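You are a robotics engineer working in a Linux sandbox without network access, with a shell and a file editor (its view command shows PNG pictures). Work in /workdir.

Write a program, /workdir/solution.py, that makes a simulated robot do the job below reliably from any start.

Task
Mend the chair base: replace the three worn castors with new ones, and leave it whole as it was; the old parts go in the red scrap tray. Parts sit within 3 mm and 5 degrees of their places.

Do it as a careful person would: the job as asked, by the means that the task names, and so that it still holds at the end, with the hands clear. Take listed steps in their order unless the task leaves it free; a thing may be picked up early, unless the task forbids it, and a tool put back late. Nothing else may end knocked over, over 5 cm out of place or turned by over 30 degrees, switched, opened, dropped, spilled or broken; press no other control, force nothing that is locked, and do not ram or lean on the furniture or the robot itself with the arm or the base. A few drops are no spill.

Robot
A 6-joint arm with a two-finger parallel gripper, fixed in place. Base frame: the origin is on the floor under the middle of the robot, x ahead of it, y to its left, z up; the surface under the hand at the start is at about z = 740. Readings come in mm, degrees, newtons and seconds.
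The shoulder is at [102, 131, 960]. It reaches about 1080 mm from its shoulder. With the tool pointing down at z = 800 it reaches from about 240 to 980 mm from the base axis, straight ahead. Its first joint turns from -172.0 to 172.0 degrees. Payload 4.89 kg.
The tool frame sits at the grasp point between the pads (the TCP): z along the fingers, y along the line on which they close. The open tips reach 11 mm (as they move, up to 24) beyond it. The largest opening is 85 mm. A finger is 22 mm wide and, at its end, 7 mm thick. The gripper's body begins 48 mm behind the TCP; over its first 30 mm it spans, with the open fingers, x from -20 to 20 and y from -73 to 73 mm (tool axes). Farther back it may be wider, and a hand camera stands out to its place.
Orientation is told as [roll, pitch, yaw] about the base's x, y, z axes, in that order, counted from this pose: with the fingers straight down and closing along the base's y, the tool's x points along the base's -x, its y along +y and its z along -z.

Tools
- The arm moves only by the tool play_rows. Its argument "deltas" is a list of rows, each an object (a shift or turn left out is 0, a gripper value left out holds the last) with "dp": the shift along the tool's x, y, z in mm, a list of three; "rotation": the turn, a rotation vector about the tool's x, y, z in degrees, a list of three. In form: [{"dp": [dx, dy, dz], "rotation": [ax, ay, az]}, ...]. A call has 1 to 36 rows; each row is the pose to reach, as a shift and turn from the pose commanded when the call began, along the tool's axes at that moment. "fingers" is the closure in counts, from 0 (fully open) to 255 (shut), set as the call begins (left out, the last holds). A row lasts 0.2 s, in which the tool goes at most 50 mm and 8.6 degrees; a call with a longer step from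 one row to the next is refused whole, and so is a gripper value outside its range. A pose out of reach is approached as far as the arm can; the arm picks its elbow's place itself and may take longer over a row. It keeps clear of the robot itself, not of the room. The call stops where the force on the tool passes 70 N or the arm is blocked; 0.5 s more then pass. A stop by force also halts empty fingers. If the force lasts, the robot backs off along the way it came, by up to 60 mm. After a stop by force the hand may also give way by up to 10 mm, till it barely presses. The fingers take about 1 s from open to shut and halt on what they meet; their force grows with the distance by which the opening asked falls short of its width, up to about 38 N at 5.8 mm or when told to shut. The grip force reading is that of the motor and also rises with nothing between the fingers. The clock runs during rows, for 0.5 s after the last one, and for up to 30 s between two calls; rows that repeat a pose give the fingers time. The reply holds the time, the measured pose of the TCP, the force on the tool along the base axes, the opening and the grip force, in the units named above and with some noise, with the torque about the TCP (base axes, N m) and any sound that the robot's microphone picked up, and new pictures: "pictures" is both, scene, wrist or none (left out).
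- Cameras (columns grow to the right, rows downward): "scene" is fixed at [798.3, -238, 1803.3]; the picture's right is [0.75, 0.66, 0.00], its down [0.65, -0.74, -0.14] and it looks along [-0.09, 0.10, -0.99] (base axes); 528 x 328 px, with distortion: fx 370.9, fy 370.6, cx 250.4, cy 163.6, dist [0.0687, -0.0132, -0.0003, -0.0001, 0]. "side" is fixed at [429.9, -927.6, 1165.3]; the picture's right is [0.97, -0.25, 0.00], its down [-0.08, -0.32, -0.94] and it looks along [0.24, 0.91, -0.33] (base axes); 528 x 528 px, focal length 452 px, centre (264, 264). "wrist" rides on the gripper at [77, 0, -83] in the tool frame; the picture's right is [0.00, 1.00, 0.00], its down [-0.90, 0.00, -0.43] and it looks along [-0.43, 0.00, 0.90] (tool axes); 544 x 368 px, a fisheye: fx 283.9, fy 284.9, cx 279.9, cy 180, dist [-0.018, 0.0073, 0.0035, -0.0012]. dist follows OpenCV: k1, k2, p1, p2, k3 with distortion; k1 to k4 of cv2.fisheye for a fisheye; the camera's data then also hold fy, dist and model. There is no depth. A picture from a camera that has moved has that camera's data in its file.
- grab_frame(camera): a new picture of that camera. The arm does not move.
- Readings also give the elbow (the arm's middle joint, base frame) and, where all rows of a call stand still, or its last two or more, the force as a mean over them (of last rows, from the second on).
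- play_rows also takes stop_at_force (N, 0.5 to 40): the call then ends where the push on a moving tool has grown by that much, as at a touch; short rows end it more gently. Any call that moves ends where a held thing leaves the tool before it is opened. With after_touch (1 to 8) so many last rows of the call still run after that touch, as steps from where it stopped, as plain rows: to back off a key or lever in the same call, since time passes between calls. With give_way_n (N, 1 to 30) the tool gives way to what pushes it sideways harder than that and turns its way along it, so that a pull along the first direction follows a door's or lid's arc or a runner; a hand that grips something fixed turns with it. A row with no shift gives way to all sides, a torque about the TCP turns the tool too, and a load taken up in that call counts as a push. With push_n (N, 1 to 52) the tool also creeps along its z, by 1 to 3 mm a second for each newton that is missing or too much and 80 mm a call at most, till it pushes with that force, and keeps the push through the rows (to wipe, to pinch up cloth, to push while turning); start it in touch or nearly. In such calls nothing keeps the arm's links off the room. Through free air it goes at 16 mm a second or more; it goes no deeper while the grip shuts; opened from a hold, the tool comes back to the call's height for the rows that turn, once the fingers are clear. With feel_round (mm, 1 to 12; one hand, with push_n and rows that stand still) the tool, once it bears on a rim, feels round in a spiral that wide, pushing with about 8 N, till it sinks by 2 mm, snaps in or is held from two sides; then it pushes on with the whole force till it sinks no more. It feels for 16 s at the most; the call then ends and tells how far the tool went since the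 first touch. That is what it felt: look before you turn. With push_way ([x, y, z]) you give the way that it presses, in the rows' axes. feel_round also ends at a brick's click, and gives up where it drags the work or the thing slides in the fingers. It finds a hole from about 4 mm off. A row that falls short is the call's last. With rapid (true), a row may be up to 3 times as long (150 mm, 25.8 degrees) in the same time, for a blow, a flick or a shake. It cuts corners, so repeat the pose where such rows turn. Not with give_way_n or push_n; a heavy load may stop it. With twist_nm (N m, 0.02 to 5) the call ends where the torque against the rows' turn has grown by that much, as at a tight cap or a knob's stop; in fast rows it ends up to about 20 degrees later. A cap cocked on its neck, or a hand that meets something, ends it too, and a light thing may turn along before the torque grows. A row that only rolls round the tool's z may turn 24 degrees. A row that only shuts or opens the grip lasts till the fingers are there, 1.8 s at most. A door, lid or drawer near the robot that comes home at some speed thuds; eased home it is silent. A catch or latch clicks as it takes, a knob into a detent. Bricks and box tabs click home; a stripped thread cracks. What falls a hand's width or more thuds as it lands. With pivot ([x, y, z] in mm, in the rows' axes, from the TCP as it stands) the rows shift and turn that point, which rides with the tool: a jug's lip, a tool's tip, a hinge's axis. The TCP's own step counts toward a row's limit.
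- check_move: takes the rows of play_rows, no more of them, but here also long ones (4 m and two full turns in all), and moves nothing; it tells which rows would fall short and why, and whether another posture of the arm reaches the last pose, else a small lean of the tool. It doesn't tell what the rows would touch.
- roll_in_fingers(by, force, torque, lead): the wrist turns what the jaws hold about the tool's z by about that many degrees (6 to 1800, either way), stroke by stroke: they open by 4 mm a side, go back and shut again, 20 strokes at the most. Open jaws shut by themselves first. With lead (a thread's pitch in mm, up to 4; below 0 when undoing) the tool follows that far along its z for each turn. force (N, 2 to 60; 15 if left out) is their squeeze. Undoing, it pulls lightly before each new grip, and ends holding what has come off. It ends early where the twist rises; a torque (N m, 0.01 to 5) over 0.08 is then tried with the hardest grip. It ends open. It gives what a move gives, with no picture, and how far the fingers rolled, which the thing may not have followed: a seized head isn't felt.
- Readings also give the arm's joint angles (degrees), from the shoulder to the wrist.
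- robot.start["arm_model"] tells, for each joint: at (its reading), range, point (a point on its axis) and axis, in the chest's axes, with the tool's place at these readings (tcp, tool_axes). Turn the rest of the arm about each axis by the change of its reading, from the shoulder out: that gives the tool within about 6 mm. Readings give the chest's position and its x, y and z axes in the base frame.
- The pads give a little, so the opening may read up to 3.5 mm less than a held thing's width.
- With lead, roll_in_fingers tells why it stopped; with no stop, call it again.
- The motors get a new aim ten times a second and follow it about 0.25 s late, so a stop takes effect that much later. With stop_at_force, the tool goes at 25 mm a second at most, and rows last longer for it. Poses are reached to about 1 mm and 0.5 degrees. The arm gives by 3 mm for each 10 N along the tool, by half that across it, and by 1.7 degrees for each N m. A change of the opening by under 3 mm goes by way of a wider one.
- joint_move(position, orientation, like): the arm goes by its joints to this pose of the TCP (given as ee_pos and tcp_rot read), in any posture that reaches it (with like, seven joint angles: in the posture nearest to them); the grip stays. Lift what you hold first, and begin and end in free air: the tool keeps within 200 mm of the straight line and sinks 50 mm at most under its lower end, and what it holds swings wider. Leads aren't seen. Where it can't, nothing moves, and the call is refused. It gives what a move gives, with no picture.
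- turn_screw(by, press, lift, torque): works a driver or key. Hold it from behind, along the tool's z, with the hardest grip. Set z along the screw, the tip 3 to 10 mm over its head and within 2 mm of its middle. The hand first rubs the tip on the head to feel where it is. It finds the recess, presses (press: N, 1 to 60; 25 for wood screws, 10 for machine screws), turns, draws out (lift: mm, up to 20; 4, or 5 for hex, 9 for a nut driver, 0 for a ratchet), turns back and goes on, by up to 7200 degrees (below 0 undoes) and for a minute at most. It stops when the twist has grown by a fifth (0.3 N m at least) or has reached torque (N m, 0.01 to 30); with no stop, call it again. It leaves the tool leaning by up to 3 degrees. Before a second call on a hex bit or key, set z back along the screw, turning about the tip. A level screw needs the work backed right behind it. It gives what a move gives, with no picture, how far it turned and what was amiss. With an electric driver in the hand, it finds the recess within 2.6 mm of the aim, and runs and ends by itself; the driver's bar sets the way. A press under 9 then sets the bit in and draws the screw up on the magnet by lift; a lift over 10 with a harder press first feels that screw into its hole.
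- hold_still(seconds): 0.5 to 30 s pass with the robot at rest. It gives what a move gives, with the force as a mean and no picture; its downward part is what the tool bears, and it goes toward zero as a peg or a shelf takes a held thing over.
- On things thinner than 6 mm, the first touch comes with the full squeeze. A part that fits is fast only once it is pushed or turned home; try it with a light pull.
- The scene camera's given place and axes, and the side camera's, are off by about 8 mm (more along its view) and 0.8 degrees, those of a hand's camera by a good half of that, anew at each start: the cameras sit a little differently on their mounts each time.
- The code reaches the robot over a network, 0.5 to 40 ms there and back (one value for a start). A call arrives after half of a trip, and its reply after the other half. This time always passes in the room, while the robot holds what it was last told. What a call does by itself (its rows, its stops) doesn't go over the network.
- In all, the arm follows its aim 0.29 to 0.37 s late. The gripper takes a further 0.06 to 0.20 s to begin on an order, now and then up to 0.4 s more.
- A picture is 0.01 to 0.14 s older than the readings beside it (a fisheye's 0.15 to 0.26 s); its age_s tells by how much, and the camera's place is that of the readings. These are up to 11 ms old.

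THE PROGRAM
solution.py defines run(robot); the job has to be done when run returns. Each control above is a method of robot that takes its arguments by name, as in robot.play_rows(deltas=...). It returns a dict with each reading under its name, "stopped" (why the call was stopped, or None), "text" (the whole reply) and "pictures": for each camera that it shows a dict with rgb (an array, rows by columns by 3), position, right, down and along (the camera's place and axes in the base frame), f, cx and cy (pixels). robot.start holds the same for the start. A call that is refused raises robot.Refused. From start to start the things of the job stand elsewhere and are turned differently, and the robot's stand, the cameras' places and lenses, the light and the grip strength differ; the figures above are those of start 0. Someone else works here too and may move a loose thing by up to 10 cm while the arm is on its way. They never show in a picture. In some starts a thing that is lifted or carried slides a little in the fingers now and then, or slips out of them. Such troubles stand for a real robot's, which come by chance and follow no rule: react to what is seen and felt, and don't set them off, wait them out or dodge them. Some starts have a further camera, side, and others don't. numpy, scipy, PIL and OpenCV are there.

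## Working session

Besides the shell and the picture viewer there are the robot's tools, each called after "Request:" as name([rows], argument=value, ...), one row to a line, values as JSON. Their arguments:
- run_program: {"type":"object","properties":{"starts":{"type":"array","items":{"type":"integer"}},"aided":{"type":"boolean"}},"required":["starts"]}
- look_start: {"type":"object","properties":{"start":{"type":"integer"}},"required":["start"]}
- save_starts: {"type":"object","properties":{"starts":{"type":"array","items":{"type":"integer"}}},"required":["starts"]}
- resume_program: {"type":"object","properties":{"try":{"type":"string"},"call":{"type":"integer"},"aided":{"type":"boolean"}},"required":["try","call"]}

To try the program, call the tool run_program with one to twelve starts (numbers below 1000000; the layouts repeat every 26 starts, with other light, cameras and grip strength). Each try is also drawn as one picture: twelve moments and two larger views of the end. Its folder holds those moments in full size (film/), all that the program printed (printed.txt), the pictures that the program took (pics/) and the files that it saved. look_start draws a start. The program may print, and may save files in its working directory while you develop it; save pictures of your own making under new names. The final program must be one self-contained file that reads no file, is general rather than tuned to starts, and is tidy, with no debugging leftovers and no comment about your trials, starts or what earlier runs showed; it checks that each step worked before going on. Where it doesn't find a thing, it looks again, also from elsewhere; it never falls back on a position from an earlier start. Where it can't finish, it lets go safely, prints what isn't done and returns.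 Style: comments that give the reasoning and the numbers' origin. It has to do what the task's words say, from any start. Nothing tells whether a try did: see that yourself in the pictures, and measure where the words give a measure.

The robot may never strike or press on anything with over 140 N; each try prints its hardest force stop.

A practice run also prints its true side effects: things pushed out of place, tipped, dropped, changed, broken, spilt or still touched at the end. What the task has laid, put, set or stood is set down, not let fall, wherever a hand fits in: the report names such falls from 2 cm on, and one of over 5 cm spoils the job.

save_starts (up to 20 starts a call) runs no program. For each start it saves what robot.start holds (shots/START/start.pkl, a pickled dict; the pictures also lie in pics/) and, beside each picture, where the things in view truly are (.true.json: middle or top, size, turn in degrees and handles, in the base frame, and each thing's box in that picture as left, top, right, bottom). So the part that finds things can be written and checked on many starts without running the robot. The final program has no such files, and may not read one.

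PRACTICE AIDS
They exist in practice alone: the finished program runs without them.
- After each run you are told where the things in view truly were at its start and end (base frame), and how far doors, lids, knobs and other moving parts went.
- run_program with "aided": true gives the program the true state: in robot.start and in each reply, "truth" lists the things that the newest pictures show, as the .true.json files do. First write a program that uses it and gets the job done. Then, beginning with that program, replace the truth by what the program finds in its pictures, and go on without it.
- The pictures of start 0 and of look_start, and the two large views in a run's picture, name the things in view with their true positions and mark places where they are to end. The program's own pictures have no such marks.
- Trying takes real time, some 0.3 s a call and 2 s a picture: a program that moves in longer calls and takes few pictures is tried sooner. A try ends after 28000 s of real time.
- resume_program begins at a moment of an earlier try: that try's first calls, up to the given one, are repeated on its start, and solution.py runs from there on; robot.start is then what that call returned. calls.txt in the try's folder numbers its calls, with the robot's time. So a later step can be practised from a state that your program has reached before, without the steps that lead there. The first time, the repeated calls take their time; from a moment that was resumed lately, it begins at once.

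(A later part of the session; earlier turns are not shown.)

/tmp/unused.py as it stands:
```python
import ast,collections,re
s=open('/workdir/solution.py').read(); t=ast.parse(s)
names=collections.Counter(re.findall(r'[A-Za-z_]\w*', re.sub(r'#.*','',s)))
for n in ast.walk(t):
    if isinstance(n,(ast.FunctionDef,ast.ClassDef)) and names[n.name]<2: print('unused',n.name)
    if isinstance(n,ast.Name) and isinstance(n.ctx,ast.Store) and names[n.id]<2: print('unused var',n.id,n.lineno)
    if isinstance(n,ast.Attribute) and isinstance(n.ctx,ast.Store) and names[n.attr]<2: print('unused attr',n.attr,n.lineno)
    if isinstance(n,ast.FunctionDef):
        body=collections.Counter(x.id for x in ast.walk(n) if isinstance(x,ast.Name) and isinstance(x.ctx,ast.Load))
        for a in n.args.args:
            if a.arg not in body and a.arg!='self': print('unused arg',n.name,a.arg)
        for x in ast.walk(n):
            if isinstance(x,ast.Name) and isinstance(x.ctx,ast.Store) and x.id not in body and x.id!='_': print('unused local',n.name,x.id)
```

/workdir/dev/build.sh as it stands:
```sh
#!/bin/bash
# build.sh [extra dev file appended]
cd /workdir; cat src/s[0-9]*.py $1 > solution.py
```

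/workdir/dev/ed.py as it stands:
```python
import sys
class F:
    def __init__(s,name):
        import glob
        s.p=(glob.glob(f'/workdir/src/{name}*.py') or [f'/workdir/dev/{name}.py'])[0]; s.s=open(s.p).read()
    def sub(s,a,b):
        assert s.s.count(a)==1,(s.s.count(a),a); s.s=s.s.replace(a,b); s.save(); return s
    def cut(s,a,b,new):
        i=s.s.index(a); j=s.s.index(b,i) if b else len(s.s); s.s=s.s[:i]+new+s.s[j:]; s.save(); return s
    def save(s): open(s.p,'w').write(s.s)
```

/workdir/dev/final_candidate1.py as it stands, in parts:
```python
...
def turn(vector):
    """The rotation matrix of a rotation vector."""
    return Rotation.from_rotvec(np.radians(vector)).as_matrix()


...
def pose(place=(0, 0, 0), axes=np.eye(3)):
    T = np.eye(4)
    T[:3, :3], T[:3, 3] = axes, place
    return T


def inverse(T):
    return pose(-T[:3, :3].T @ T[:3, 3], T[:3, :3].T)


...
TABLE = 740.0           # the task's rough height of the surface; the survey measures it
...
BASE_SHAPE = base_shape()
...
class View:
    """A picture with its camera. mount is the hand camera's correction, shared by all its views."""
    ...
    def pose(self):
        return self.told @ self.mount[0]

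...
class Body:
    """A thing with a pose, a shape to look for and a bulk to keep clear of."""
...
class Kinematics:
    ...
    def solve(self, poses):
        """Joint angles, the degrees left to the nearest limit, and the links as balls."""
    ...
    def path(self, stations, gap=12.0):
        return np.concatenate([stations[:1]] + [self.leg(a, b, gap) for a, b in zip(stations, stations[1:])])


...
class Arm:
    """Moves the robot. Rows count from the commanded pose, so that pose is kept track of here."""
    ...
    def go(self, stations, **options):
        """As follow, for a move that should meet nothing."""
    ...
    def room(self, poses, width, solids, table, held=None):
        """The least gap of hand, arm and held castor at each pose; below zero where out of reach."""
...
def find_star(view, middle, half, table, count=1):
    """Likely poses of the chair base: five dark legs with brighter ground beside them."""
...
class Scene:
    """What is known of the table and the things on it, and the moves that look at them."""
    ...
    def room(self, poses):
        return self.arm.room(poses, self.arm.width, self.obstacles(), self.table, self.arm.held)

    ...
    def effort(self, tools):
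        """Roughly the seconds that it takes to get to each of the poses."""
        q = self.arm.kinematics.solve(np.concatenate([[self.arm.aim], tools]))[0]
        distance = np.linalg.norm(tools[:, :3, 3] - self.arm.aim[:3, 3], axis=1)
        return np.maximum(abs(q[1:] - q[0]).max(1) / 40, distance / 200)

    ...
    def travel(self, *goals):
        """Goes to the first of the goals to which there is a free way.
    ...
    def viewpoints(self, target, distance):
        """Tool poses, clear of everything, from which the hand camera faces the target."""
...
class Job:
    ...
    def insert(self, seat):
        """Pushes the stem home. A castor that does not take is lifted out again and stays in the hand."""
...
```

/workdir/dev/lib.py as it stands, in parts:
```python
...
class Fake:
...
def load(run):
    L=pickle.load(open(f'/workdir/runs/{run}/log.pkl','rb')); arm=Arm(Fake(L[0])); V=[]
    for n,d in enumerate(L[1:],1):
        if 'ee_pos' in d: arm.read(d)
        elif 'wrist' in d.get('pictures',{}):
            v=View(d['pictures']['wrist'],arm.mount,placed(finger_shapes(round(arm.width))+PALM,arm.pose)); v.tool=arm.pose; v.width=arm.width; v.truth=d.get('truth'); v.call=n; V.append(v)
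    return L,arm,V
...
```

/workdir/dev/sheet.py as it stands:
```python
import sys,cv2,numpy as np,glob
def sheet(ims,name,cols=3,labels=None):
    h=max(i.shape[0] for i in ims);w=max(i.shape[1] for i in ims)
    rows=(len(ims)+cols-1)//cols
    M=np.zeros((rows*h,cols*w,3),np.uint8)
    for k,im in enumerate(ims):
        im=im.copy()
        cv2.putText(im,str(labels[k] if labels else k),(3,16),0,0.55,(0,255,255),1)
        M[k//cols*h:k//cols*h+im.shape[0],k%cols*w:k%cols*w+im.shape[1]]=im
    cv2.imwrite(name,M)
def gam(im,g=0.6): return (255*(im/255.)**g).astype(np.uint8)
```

View /workdir/runs/024_start229/film.png

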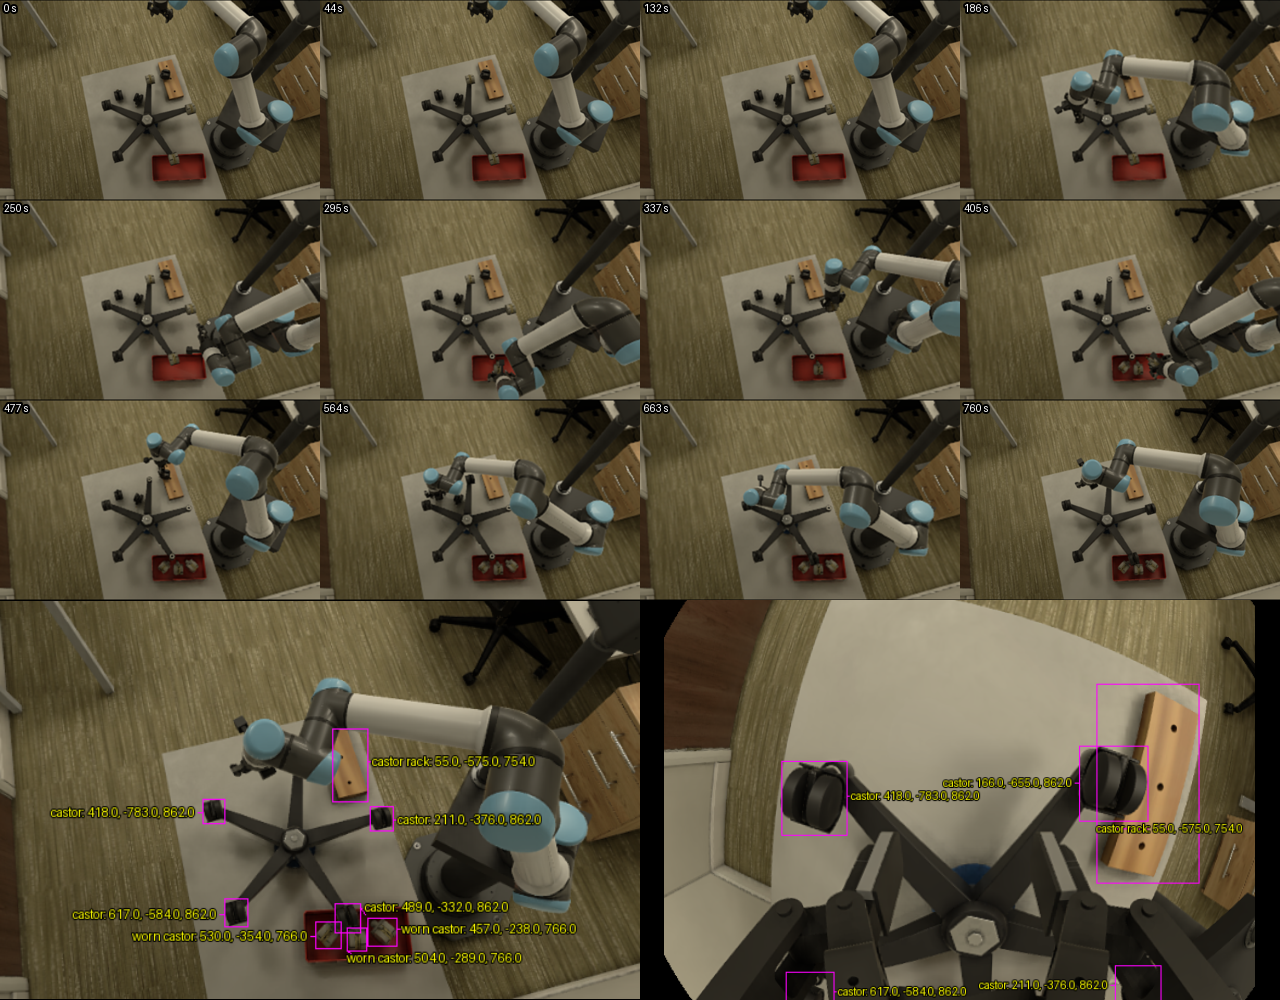

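```bash
cd /workdir && cat > /tmp/e3.py <<'EOF'
import sys
sys.path.insert(0,'/workdir/dev')
from ed import F
F('s5').sub('''    def find_base(self):
        """Finds the chair base in the fixed camera, and makes sure of it from above."""
''','''    def leave_mast(self):
        """Turns the first joint alone to -85 degrees; from further right, the elbow would graze the mast on its way in."""
        arm, axis = self.arm, pose(self.arm.kinematics.base)
        by = -85 - arm.kinematics.solve(arm.aim[None])[0][0, 0]
        if by > 1:
            arm.go([axis @ pose(axes=turn(angle * Z)) @ inverse(axis) @ arm.aim for angle in np.linspace(0, by, 7)[1:]])

    def find_base(self):
        """Finds the chair base in the fixed camera, and makes sure of it from above."""
        self.leave_mast()
'''.replace('''        """Turns the first joint alone to -85 degrees; from further right, the elbow would graze the mast on its way in."""
''','''        """Turns the first joint alone to -85 degrees: from further right, the elbow would graze the mast."""
'''))
EOF
python3 /tmp/e3.py; awk 'length > 120 {print FILENAME": "FNR": "length}' src/*.py; python3 -c "print([21+26*k for k in range(20,34)], [20+26*k for k in range(20,26)])"
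```

```text
[541, 567, 593, 619, 645, 671, 697, 723, 749, 775, 801, 827, 853, 879] [540, 566, 592, 618, 644, 670]
```

Request:
save_starts(starts=[541,567,593,619,645,671,697,723,749,775,801,827,540,566,592,618,644,670,696,722])

```text
shots/541: start.pkl, pics/000_scene.true.json, pics/000_wrist.true.json, pics/000_side.true.json
shots/567: start.pkl, pics/000_scene.true.json, pics/000_wrist.true.json, pics/000_side.true.json
shots/593: start.pkl, pics/000_scene.true.json, pics/000_wrist.true.json, pics/000_side.true.json
shots/619: start.pkl, pics/000_scene.true.json, pics/000_wrist.true.json, pics/000_side.true.json
shots/645: start.pkl, pics/000_scene.true.json, pics/000_wrist.true.json, pics/000_side.true.json
shots/671: start.pkl, pics/000_scene.true.json, pics/000_wrist.true.json, pics/000_side.true.json
shots/697: start.pkl, pics/000_scene.true.json, pics/000_wrist.true.json, pics/000_side.true.json
shots/723: start.pkl, pics/000_scene.true.json, pics/000_wrist.true.json, pics/000_side.true.json
shots/749: start.pkl, pics/000_scene.true.json, pics/000_wrist.true.json, pics/000_side.true.json
shots/775: start.pkl, pics/000_scene.true.json, pics/000_wrist.true.json, pics/000_side.true.json
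shots/801: start.pkl, pics/000_scene.true.json, pics/000_wrist.true.json, pics/000_side.true.json
shots/827: start.pkl, pics/000_scene.true.json, pics/000_wrist.true.json, pics/000_side.true.json
shots/540: start.pkl, pics/000_scene.true.json, pics/000_wrist.true.json, pics/000_side.true.json
shots/566: start.pkl, pics/000_scene.true.json, pics/000_wrist.true.json, pics/000_side.true.json
shots/592: start.pkl, pics/000_scene.true.json, pics/000_wrist.true.json, pics/000_side.true.json
shots/618: start.pkl, pics/000_scene.true.json, pics/000_wrist.true.json, pics/000_side.true.json
shots/644: start.pkl, pics/000_scene.true.json, pics/000_wrist.true.json, pics/000_side.true.json
shots/670: start.pkl, pics/000_scene.true.json, pics/000_wrist.true.json, pics/000_side.true.json
shots/696: start.pkl, pics/000_scene.true.json, pics/000_wrist.true.json, pics/000_side.true.json
shots/722: start.pkl, pics/000_scene.true.json, pics/000_wrist.true.json, pics/000_side.true.json
```

Request:
save_starts(starts=[527,553,579,605,631,657,522,548,574,600,537,563,589,615,539,565,591,542,568,594])

```text
shots/527: start.pkl, pics/000_scene.true.json, pics/000_wrist.true.json, pics/000_side.true.json
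shots/553: start.pkl, pics/000_scene.true.json, pics/000_wrist.true.json, pics/000_side.true.json
shots/579: start.pkl, pics/000_scene.true.json, pics/000_wrist.true.json, pics/000_side.true.json
shots/605: start.pkl, pics/000_scene.true.json, pics/000_wrist.true.json, pics/000_side.true.json
shots/631: start.pkl, pics/000_scene.true.json, pics/000_wrist.true.json, pics/000_side.true.json
shots/657: start.pkl, pics/000_scene.true.json, pics/000_wrist.true.json, pics/000_side.true.json
shots/522: start.pkl, pics/000_scene.true.json, pics/000_wrist.true.json, pics/000_side.true.json
shots/548: start.pkl, pics/000_scene.true.json, pics/000_wrist.true.json, pics/000_side.true.json
shots/574: start.pkl, pics/000_scene.true.json, pics/000_wrist.true.json, pics/000_side.true.json
shots/600: start.pkl, pics/000_scene.true.json, pics/000_wrist.true.json, pics/000_side.true.json
shots/537: start.pkl, pics/000_scene.true.json, pics/000_wrist.true.json, pics/000_side.true.json
shots/563: start.pkl, pics/000_scene.true.json, pics/000_wrist.true.json, pics/000_side.true.json
shots/589: start.pkl, pics/000_scene.true.json, pics/000_wrist.true.json, pics/000_side.true.json
shots/615: start.pkl, pics/000_scene.true.json, pics/000_wrist.true.json, pics/000_side.true.json
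shots/539: start.pkl, pics/000_scene.true.json, pics/000_wrist.true.json, pics/000_side.true.json
shots/565: start.pkl, pics/000_scene.true.json, pics/000_wrist.true.json, pics/000_side.true.json
shots/591: start.pkl, pics/000_scene.true.json, pics/000_wrist.true.json, pics/000_side.true.json
shots/542: start.pkl, pics/000_scene.true.json, pics/000_wrist.true.json, pics/000_side.true.json
shots/568: start.pkl, pics/000_scene.true.json, pics/000_wrist.true.json, pics/000_side.true.json
shots/594: start.pkl, pics/000_scene.true.json, pics/000_wrist.true.json, pics/000_side.true.json
```

```bash
cd /workdir/dev && export OMP_NUM_THREADS=1 OPENBLAS_NUM_THREADS=1 && cat > r3.py <<'EOF'
from lib import *
import glob
S=pickle.load(open('starts.pkl','rb'))
for p in glob.glob('/workdir/shots/*/start.pkl'): S[int(p.split('/')[-2])]=pickle.load(open(p,'rb'))
for k in sorted(S,key=lambda k:(k%26,k)):
    if k%2!=int(sys.argv[1]): continue
    arm=Arm(Fake(S[k])); sc=Scene(arm); moves=[]
    q0,sp0,_=arm.kinematics.solve(arm.aim[None]); r0=sc.room([arm.aim])[0]
    def go(stations,**o):
        p=arm.kinematics.path([arm.aim]+list(stations)); moves.append(round(float(sc.room(p).min())))
        arm.aim=arm.pose=stations[-1]
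    arm.go=go
    sc.leave_mast()
    sc.base=Body(find_star(View(S[k]['pictures']['scene']),(0,0),1200,TABLE,2)[0][1],BASE_SHAPE)
    tools,cameras=sc.viewpoints(sc.base.place,460)
    m=-3*cameras[:,2,2]-0.03*sc.effort(tools); t=time.time()
    try: sc.travel(*tools[np.argsort(-m)[:8]]); ok='ok'
    except Trouble: ok='NO WAY'
    err=abs(q0[0]-np.delete(S[k]['joint angles'],2)).max()
    if ok!='ok' or r0<29 or time.time()-t>1 or len(moves)>1 or err>1: print(k%26,k,S[k]['ee_pos'],S[k]['tcp_rot'],q0[0].round(),'err',err.round(1),'room',round(r0),ok,moves,round(time.time()-t,1),flush=True)
print('n',len(S))
EOF
(timeout 550 python3 r3.py 0 > /tmp/a.txt 2>&1 &  timeout 550 python3 r3.py 1 > /tmp/b.txt 2>&1; wait); cat /tmp/a.txt /tmp/b.txt
```

```text
2 2 [204.3, -414.5, 1057.3] [0.0, 0.0, 0.0] [-89.  -9. 111. 102.  90. -89.] err 0.0 room 30 ok [30, 30] 0.1
20 20 [211.0, 381.7, 1095.9] [0.0, 0.0, 0.0] [ 49. -14. 109.  95.  90.  49.] err 0.1 room 21 ok [21] 0.1
20 696 [287.0, 323.9, 1059.2] [0.0, 0.0, 0.0] [ 35. -16. 116. 100.  90.  35.] err 0.1 room 17 ok [13, 20] 0.1
n 120
21 125 [-36.9, -559.2, 1047.0] [0.0, 0.0, 0.0] [-113.    9.   94.  103.   90. -113.] err 0.1 room -31 ok [-31, 30] 0.0
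21 229 [-134.9, -764.2, 1010.7] [0.0, 0.0, 0.0] [-114.   42.   51.   93.   90. -114.] err 0.1 room -4 ok [-4, 30] 0.0
21 645 [206.3, -560.5, 1075.3] [0.0, 0.0, 0.0] [-89.  10.  89.  99.  90. -89.] err 0.0 room 30 ok [30, 30] 0.0
21 671 [190.4, -539.6, 1090.3] [0.0, 0.0, 0.0] [-90.   7.  91.  97.  90. -90.] err 0.1 room 30 ok [30, 30] 0.1
21 723 [183.9, -507.1, 1053.8] [0.0, 0.0, 0.0] [-91.   3. 100. 103.  90. -91.] err 0.1 room 30 ok [30, 30] 0.0
21 749 [16.6, -511.4, 1131.0] [0.0, 0.0, 0.0] [-110.    0.   91.   92.   90. -110.] err 0.1 room -21 ok [-21, 30] 0.0
n 120
```

```bash
cd /workdir && dev/build.sh && python3 /tmp/unused.py; grep -n -i "truth\|pickle\|open(\|trace\|debug\|start [0-9]\|trial\|earlier run" solution.py; cp solution.py dev/final_candidate2.py; cp -r src src_bak8
```

```text
1930:        """Ways to nip the castor anyhow, good enough to drag it: 200 random ones, each improved by trial."""
```

Request:
run_program(starts=[749,1010,1011,1014,1016,1018,1020,1023,1026,1029,1032,1034], aided=false)

```text
start 749: the program ran to its end; ended at 567 s after 211 calls; force stops 0; side effects: none; picture: runs/027_start749/film.png
truly, at the start (base frame, mm): castor middle [274.0, -677.0, 762.0], turned 11.0 degrees; castor middle [302.0, -798.0, 762.0], turned -135.0 degrees; castor middle [418.0, -783.0, 862.0], turned -135.0 degrees; castor middle [617.0, -584.0, 862.0], turned -135.0 degrees; castor middle [60.0, -613.0, 784.0], turned -67.0 degrees; worn castor middle [211.0, -376.0, 862.0], turned -135.0 degrees; worn castor middle [166.0, -655.0, 862.0], turned -135.0 degrees; worn castor middle [489.0, -332.0, 862.0], turned -135.0 degrees; scrap tray top [499.0, -290.0, 744.0], turned -58.0 degrees; castor rack middle [55.0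, -575.0, 754.0], turned -45.0 degrees
truly, at the end (base frame, mm): castor middle [211.0, -376.0, 862.0], turned -136.0 degrees; castor middle [489.0, -332.0, 862.0], turned -135.0 degrees; castor middle [418.0, -783.0, 862.0], turned -135.0 degrees; castor middle [617.0, -584.0, 862.0], turned -135.0 degrees; castor middle [166.0, -655.0, 862.0], turned -135.0 degrees; worn castor middle [529.0, -352.0, 766.0], turned 167.0 degrees; worn castor middle [457.0, -237.0, 766.0], turned -103.0 degrees; worn castor middle [503.0, -288.0, 766.0], turned -148.0 degrees; castor rack middle [55.0, -575.0, 754.0], turned -45.0 degrees
Done: the base has five sound castors, and the three worn ones lie in the scrap tray.

start 1010: the program ran to its end; ended at 617 s after 206 calls; force stops 0; side effects: none; picture: runs/027_start1010/film.png
truly, at the start (base frame, mm): castor middle [693.0, -322.0, 773.0], turned 77.0 degrees; castor middle [617.0, -458.0, 762.0], turned -73.0 degrees; castor middle [799.0, -308.0, 862.0], turned -90.0 degrees; castor middle [799.0, -26.0, 862.0], turned -90.0 degrees; castor middle [487.0, -309.0, 762.0], turned 163.0 degrees; worn castor middle [365.0, -167.0, 862.0], turned -90.0 degrees; worn castor middle [531.0, -395.0, 862.0], turned -90.0 degrees; worn castor middle [531.0, 61.0, 862.0], turned -90.0 degrees; scrap tray top [586.0, 35.0, 744.0], turned -173.0 degrees; castor rack middle [399.0, -410.0, 754.0], turned 0.0 degrees
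truly, at the end (base frame, mm): castor middle [365.0, -167.0, 862.0], turned -91.0 degrees; castor middle [531.0, -395.0, 862.0], turned -91.0 degrees; castor middle [799.0, -308.0, 862.0], turned -90.0 degrees; castor middle [799.0, -26.0, 862.0], turned -90.0 degrees; castor middle [531.0, 61.0, 862.0], turned -91.0 degrees; worn castor middle [657.0, 56.0, 766.0], turned 164.0 degrees; worn castor middle [504.0, 14.0, 766.0], turned 30.0 degrees; worn castor middle [580.0, 18.0, 766.0], turned -128.0 degrees; castor rack middle [399.0, -410.0, 754.0], turned 0.0 degrees
Done: the base has five sound castors, and the three worn ones lie in the scrap tray.

start 1011: the program ran to its end; ended at 775 s after 262 calls; force stops 0; side effects: none; picture: runs/027_start1011/film.png
truly, at the start (base frame, mm): castor middle [485.0, -149.0, 763.0], turned -92.0 degrees; castor middle [713.0, -210.0, 762.0], turned 110.0 degrees; castor middle [849.0, -208.0, 862.0], turned -90.0 degrees; castor middle [849.0, 74.0, 862.0], turned -90.0 degrees; castor middle [600.0, -345.0, 773.0], turned 105.0 degrees; worn castor middle [415.0, -67.0, 862.0], turned -90.0 degrees; worn castor middle [581.0, -295.0, 862.0], turned -90.0 degrees; worn castor middle [581.0, 161.0, 862.0], turned -90.0 degrees; scrap tray top [626.0, 242.0, 744.0], turned -86.0 degrees; castor rack middle [440.0, -304.0, 754.0], turned -7.0 degrees
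truly, at the end (base frame, mm): castor middle [581.0, 161.0, 862.0], turned -89.0 degrees; castor middle [581.0, -295.0, 862.0], turned -90.0 degrees; castor middle [849.0, -208.0, 862.0], turned -90.0 degrees; castor middle [849.0, 74.0, 862.0], turned -90.0 degrees; castor middle [415.0, -67.0, 862.0], turned -90.0 degrees; worn castor middle [625.0, 327.0, 766.0], turned -177.0 degrees; worn castor middle [620.0, 234.0, 766.0], turned -131.0 degrees; worn castor middle [636.0, 157.0, 766.0], turned -176.0 degrees; scrap tray top [626.0, 242.0, 744.0], turned -86.0 degrees; castor rack middle [440.0, -304.0, 754.0], turned -7.0 degrees
Done: the base has five sound castors, and the three worn ones lie in the scrap tray.

start 1014: the program ran to its end; ended at 803 s after 261 calls; force stops 0; side effects: none; picture: runs/027_start1014/film.png
truly, at the start (base frame, mm): castor middle [929.0, -110.0, 762.0], turned -11.0 degrees; castor middle [691.0, -449.0, 762.0], turned 19.0 degrees; castor middle [949.0, -208.0, 862.0], turned -90.0 degrees; castor middle [949.0, 74.0, 862.0], turned -90.0 degrees; castor middle [843.0, -303.0, 762.0], turned -170.0 degrees; worn castor middle [515.0, -67.0, 862.0], turned -90.0 degrees; worn castor middle [681.0, -295.0, 862.0], turned -90.0 degrees; worn castor middle [681.0, 162.0, 862.0], turned -90.0 degrees; scrap tray top [741.0, 182.0, 744.0], turned -150.0 degrees; red scrap tray middle [741.0, 182.0, 765.0], turned -150.0 degrees
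truly, at the end (base frame, mm): castor middle [681.0, 162.0, 862.0], turned -91.0 degrees; castor middle [515.0, -67.0, 862.0], turned -90.0 degrees; castor middle [949.0, -208.0, 862.0], turned -90.0 degrees; castor middle [949.0, 74.0, 862.0], turned -90.0 degrees; castor middle [681.0, -295.0, 862.0], turned -90.0 degrees; worn castor middle [753.0, 204.0, 766.0], turned -83.0 degrees; worn castor middle [819.0, 211.0, 766.0], turned 120.0 degrees; worn castor middle [697.0, 152.0, 766.0], turned -127.0 degrees; red scrap tray middle [741.0, 182.0, 765.0], turned -150.0 degrees
Done: the base has five sound castors, and the three worn ones lie in the scrap tray.

start 1016: the program ran to its end; ended at 717 s after 246 calls; force stops 0; side effects: none; picture: runs/027_start1016/film.png
truly, at the start (base frame, mm): castor middle [653.0, -332.0, 762.0], turned 58.0 degrees; castor middle [764.0, -450.0, 762.0], turned -43.0 degrees; castor middle [949.0, -358.0, 862.0], turned -90.0 degrees; castor middle [949.0, -76.0, 862.0], turned -90.0 degrees; castor middle [752.0, -522.0, 778.0], turned 3.0 degrees; worn castor middle [515.0, -217.0, 862.0], turned -90.0 degrees; worn castor middle [681.0, -445.0, 862.0], turned -90.0 degrees; worn castor middle [681.0, 11.0, 862.0], turned -90.0 degrees; scrap tray top [639.0, 83.0, 744.0], turned 63.0 degrees; red scrap tray middle [639.0, 83.0, 765.0], turned 63.0 degrees
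truly, at the end (base frame, mm): castor middle [681.0, 11.0, 862.0], turned -90.0 degrees; castor middle [515.0, -217.0, 862.0], turned -90.0 degrees; castor middle [949.0, -358.0, 862.0], turned -90.0 degrees; castor middle [949.0, -76.0, 862.0], turned -90.0 degrees; castor middle [681.0, -445.0, 862.0], turned -90.0 degrees; worn castor middle [612.0, -7.0, 766.0], turned -72.0 degrees; worn castor middle [685.0, 144.0, 766.0], turned -94.0 degrees; worn castor middle [635.0, 85.0, 766.0], turned -27.0 degrees; scrap tray top [639.0, 83.0, 744.0], turned 63.0 degrees; castor rack middle [550.0, -460.0, 754.0], turned 0.0 degrees
Done: the base has five sound castors, and the three worn ones lie in the scrap tray.

start 1018: the program ran to its end; ended at 571 s after 200 calls; force stops 0; side effects: none; picture: runs/027_start1018/film.png
truly, at the start (base frame, mm): castor middle [644.0, -465.0, 762.0], turned -30.0 degrees; castor middle [545.0, -353.0, 762.0], turned 10.0 degrees; castor middle [849.0, -358.0, 862.0], turned -90.0 degrees; castor middle [849.0, -76.0, 862.0], turned -90.0 degrees; castor middle [563.0, -557.0, 762.0], turned -15.0 degrees; worn castor middle [415.0, -217.0, 862.0], turned -90.0 degrees; worn castor middle [581.0, -445.0, 862.0], turned -90.0 degrees; worn castor middle [581.0, 11.0, 862.0], turned -90.0 degrees; scrap tray top [610.0, 102.0, 744.0], turned 172.0 degrees; red scrap tray middle [610.0, 102.0, 765.0], turned 172.0 degrees
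truly, at the end (base frame, mm): castor middle [581.0, -445.0, 862.0], turned -89.0 degrees; castor middle [581.0, 11.0, 862.0], turned -90.0 degrees; castor middle [849.0, -358.0, 862.0], turned -90.0 degrees; castor middle [849.0, -76.0, 862.0], turned -90.0 degrees; castor middle [415.0, -217.0, 862.0], turned -90.0 degrees; worn castor middle [532.0, 101.0, 766.0], turned -166.0 degrees; worn castor middle [692.0, 90.0, 766.0], turned 172.0 degrees; worn castor middle [611.0, 107.0, 766.0], turned -98.0 degrees; scrap tray top [610.0, 102.0, 744.0], turned 172.0 degrees; castor rack middle [448.0, -460.0, 754.0], turned 0.0 degrees
Done: the base has five sound castors, and the three worn ones lie in the scrap tray.

start 1020: the program ran to its end; ended at 779 s after 254 calls; force stops 0; side effects: none; picture: runs/027_start1020/film.png
truly, at the start (base frame, mm): castor middle [765.0, -390.0, 778.0], turned -119.0 degrees; castor middle [426.0, -197.0, 784.0], turned 179.0 degrees; castor middle [849.0, -158.0, 862.0], turned -90.0 degrees; castor middle [849.0, 124.0, 862.0], turned -90.0 degrees; castor middle [471.0, -77.0, 763.0], turned 109.0 degrees; worn castor middle [415.0, -17.0, 862.0], turned -90.0 degrees; worn castor middle [581.0, -245.0, 862.0], turned -90.0 degrees; worn castor middle [581.0, 211.0, 862.0], turned -90.0 degrees; scrap tray top [568.0, 264.0, 744.0], turned 44.0 degrees; castor rack middle [451.0, -230.0, 754.0], turned -6.0 degrees
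truly, at the end (base frame, mm): castor middle [415.0, -17.0, 862.0], turned -90.0 degrees; castor middle [581.0, 211.0, 862.0], turned -90.0 degrees; castor middle [849.0, -158.0, 862.0], turned -90.0 degrees; castor middle [849.0, 124.0, 862.0], turned -90.0 degrees; castor middle [581.0, -245.0, 862.0], turned -90.0 degrees; worn castor middle [520.0, 212.0, 766.0], turned -24.0 degrees; worn castor middle [625.0, 302.0, 766.0], turned -91.0 degrees; worn castor middle [567.0, 267.0, 766.0], turned -46.0 degrees; castor rack middle [451.0, -232.0, 754.0], turned -7.0 degrees
Looking again: a castor is no longer where it was.
Done: the base has five sound castors, and the three worn ones lie in the scrap tray.

start 1023: the program ran to its end; ended at 839 s after 253 calls; force stops 0; side effects: none; picture: runs/027_start1023/film.png
truly, at the start (base frame, mm): castor middle [327.0, -303.0, 763.0], turned -136.0 degrees; castor middle [561.0, -390.0, 773.0], turned -171.0 degrees; castor middle [799.0, -308.0, 862.0], turned -90.0 degrees; castor middle [799.0, -26.0, 862.0], turned -90.0 degrees; castor middle [582.0, -451.0, 763.0], turned -24.0 degrees; worn castor middle [365.0, -167.0, 862.0], turned -90.0 degrees; worn castor middle [531.0, -395.0, 862.0], turned -90.0 degrees; worn castor middle [531.0, 61.0, 862.0], turned -90.0 degrees; scrap tray top [584.0, 125.0, 744.0], turned -35.0 degrees; red scrap tray middle [584.0, 125.0, 765.0], turned -35.0 degrees
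truly, at the end (base frame, mm): castor middle [365.0, -167.0, 862.0], turned -90.0 degrees; castor middle [531.0, 61.0, 862.0], turned -90.0 degrees; castor middle [799.0, -308.0, 862.0], turned -90.0 degrees; castor middle [799.0, -26.0, 862.0], turned -90.0 degrees; castor middle [531.0, -395.0, 862.0], turned -90.0 degrees; worn castor middle [636.0, 79.0, 766.0], turned -170.0 degrees; worn castor middle [512.0, 159.0, 766.0], turned 168.0 degrees; worn castor middle [587.0, 129.0, 766.0], turned -124.0 degrees; scrap tray top [584.0, 125.0, 744.0], turned -35.0 degrees; castor rack middle [457.0, -423.0, 754.0], turned 21.0 degrees
Done: the base has five sound castors, and the three worn ones lie in the scrap tray.

start 1026: the program ran to its end; ended at 570 s after 203 calls; force stops 0; side effects: none; picture: runs/027_start1026/film.png
truly, at the start (base frame, mm): castor middle [434.0, -288.0, 763.0], turned 171.0 degrees; castor middle [736.0, -289.0, 762.0], turned 3.0 degrees; castor middle [899.0, -208.0, 862.0], turned -90.0 degrees; castor middle [899.0, 74.0, 862.0], turned -90.0 degrees; castor middle [524.0, -332.0, 781.0], turned -161.0 degrees; worn castor middle [465.0, -67.0, 862.0], turned -90.0 degrees; worn castor middle [631.0, -295.0, 862.0], turned -90.0 degrees; worn castor middle [631.0, 161.0, 862.0], turned -90.0 degrees; scrap tray top [553.0, 163.0, 744.0], turned -77.0 degrees; castor rack middle [548.0, -218.0, 754.0], turned 8.0 degrees
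truly, at the end (base frame, mm): castor middle [631.0, 161.0, 862.0], turned -90.0 degrees; castor middle [465.0, -67.0, 862.0], turned -89.0 degrees; castor middle [899.0, -208.0, 862.0], turned -90.0 degrees; castor middle [899.0, 74.0, 862.0], turned -90.0 degrees; castor middle [631.0, -295.0, 862.0], turned -90.0 degrees; worn castor middle [538.0, 245.0, 766.0], turned -167.0 degrees; worn castor middle [552.0, 168.0, 766.0], turned -77.0 degrees; worn castor middle [569.0, 79.0, 766.0], turned -167.0 degrees; scrap tray top [553.0, 163.0, 744.0], turned -77.0 degrees; castor rack middle [548.0, -218.0, 754.0], turned 8.0 degrees
Done: the base has five sound castors, and the three worn ones lie in the scrap tray.

start 1029: the program ran to its end; ended at 546 s after 191 calls; force stops 0; side effects: none; picture: runs/027_start1029/film.png
truly, at the start (base frame, mm): castor middle [758.0, -405.0, 778.0], turned -105.0 degrees; castor middle [487.0, -206.0, 781.0], turned 122.0 degrees; castor middle [799.0, -208.0, 862.0], turned -90.0 degrees; castor middle [799.0, 74.0, 862.0], turned -90.0 degrees; castor middle [352.0, -337.0, 762.0], turned 69.0 degrees; worn castor middle [365.0, -67.0, 862.0], turned -90.0 degrees; worn castor middle [531.0, -295.0, 862.0], turned -90.0 degrees; worn castor middle [531.0, 161.0, 862.0], turned -90.0 degrees; scrap tray top [516.0, 227.0, 744.0], turned 22.0 degrees; castor rack middle [473.0, -329.0, 754.0], turned -9.0 degrees
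truly, at the end (base frame, mm): castor middle [530.0, 161.0, 862.0], turned -89.0 degrees; castor middle [365.0, -67.0, 862.0], turned -90.0 degrees; castor middle [799.0, -208.0, 862.0], turned -90.0 degrees; castor middle [799.0, 74.0, 862.0], turned -90.0 degrees; castor middle [531.0, -295.0, 862.0], turned -90.0 degrees; worn castor middle [456.0, 193.0, 766.0], turned -23.0 degrees; worn castor middle [583.0, 244.0, 766.0], turned -113.0 degrees; worn castor middle [515.0, 231.0, 766.0], turned -68.0 degrees; castor rack middle [473.0, -329.0, 754.0], turned -9.0 degrees
Done: the base has five sound castors, and the three worn ones lie in the scrap tray.

start 1032: the program ran to its end; ended at 607 s after 220 calls; force stops 0; side effects: none; picture: runs/027_start1032/film.png
truly, at the start (base frame, mm): castor middle [743.0, -276.0, 778.0], turned -9.0 degrees; castor middle [896.0, -39.0, 762.0], turned 139.0 degrees; castor middle [849.0, -158.0, 862.0], turned -90.0 degrees; castor middle [849.0, 124.0, 862.0], turned -90.0 degrees; castor middle [531.0, -123.0, 780.0], turned -18.0 degrees; worn castor middle [415.0, -17.0, 862.0], turned -90.0 degrees; worn castor middle [581.0, -245.0, 862.0], turned -90.0 degrees; worn castor middle [581.0, 211.0, 862.0], turned -90.0 degrees; scrap tray top [612.0, 285.0, 744.0], turned -66.0 degrees; castor rack middle [482.0, -169.0, 754.0], turned 4.0 degrees
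truly, at the end (base frame, mm): castor middle [415.0, -17.0, 862.0], turned -91.0 degrees; castor middle [581.0, 211.0, 862.0], turned -90.0 degrees; castor middle [849.0, -158.0, 862.0], turned -90.0 degrees; castor middle [849.0, 124.0, 862.0], turned -90.0 degrees; castor middle [581.0, -245.0, 862.0], turned -90.0 degrees; worn castor middle [581.0, 366.0, 766.0], turned -156.0 degrees; worn castor middle [608.0, 275.0, 766.0], turned -111.0 degrees; worn castor middle [651.0, 209.0, 766.0], turned -157.0 degrees; castor rack middle [482.0, -169.0, 754.0], turned 4.0 degrees
Looking again: a castor slipped out of the fingers.
Done: the base has five sound castors, and the three worn ones lie in the scrap tray.

start 1034: the program ran to its end; ended at 785 s after 266 calls; force stops 0; side effects: none; picture: runs/027_start1034/film.png
truly, at the start (base frame, mm): castor middle [396.0, 291.0, 762.0], turned 153.0 degrees; castor middle [603.0, 63.0, 763.0], turned 22.0 degrees; castor middle [748.0, 383.0, 862.0], turned -45.0 degrees; castor middle [548.0, 582.0, 862.0], turned -45.0 degrees; castor middle [614.0, -67.0, 764.0], turned -120.0 degrees; worn castor middle [341.0, 175.0, 862.0], turned -45.0 degrees; worn castor middle [619.0, 131.0, 862.0], turned -45.0 degrees; worn castor middle [297.0, 454.0, 862.0], turned -45.0 degrees; scrap tray top [206.0, 441.0, 744.0], turned 0.0 degrees; red scrap tray middle [206.0, 441.0, 765.0], turned 0.0 degrees
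truly, at the end (base frame, mm): castor middle [297.0, 454.0, 862.0], turned -46.0 degrees; castor middle [619.0, 131.0, 862.0], turned -45.0 degrees; castor middle [748.0, 383.0, 862.0], turned -45.0 degrees; castor middle [548.0, 582.0, 862.0], turned -45.0 degrees; castor middle [341.0, 175.0, 862.0], turned -45.0 degrees; worn castor middle [202.0, 454.0, 766.0], turned -67.0 degrees; worn castor middle [123.0, 431.0, 766.0], turned -135.0 degrees; worn castor middle [276.0, 433.0, 766.0], turned 0.0 degrees; scrap tray top [206.0, 441.0, 744.0], turned 0.0 degrees; castor rack middle [497.0, 54.0, 754.0], turned 42.0 degrees
Looking again: a castor slipped out of the fingers.
Done: the base has five sound castors, and the three worn ones lie in the scrap tray.
```

```bash
cd /workdir && cmp solution.py runs/027_start1034/solution.py && echo "same file as the one tried"; grep -n "^import\|^from" solution.py; cat runs/027_start*/printed.txt | sort | uniq -c
```

```text
same file as the one tried
14:import collections
15:import contextlib
16:import functools
17:import itertools
19:import cv2
20:import numpy as np
21:from scipy.spatial import ConvexHull
22:from scipy.spatial.distance import cdist
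23:from scipy.spatial.transform import Rotation
     12 Done: the base has five sound castors, and the three worn ones lie in the scrap tray.
      1 Looking again: a castor is no longer where it was.
      2 Looking again: a castor slipped out of the fingers.
```

View /workdir/runs/027_start1034/film.png

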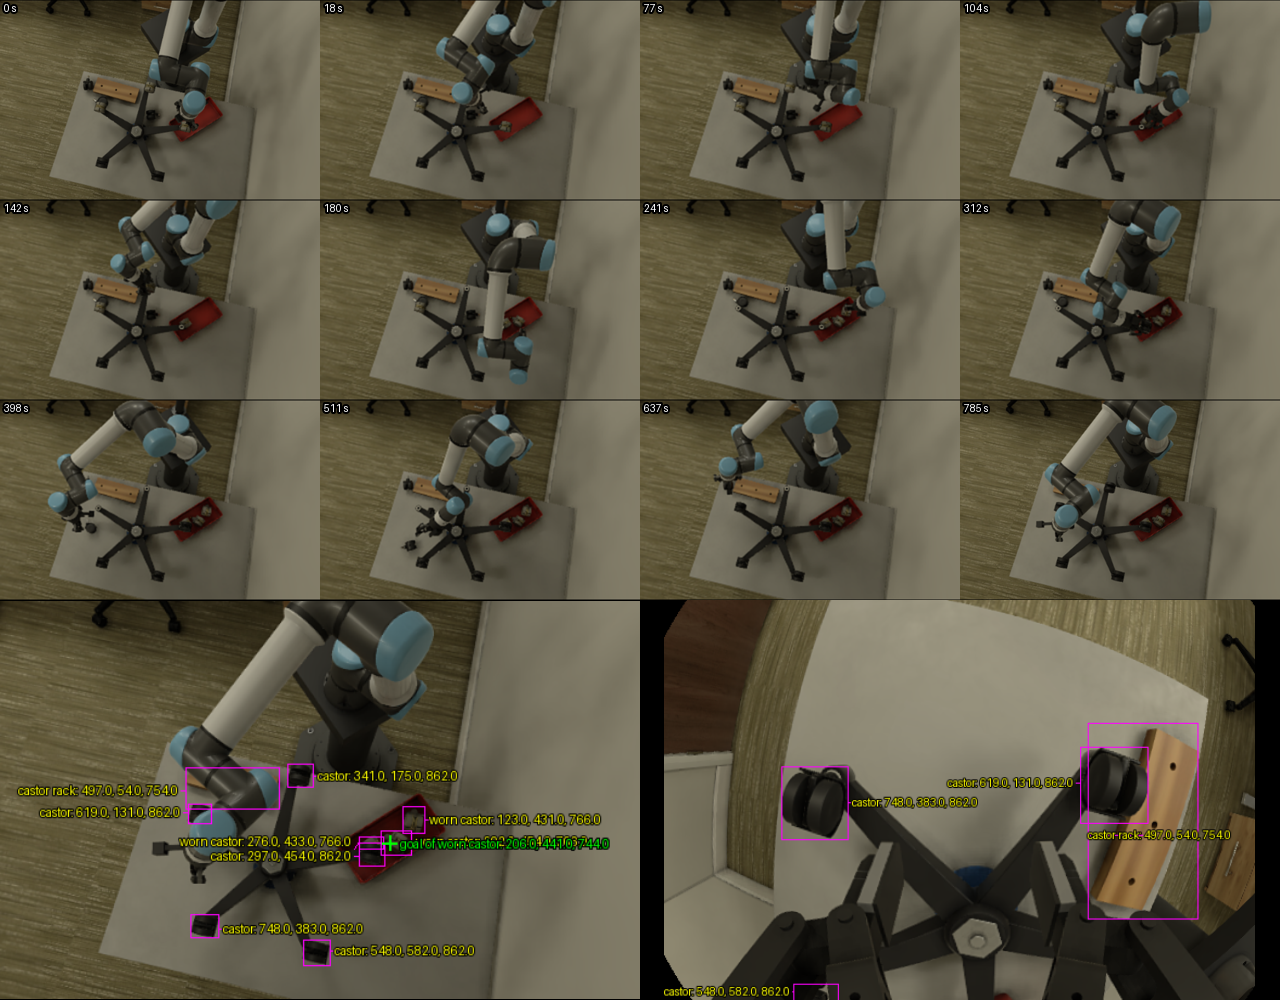

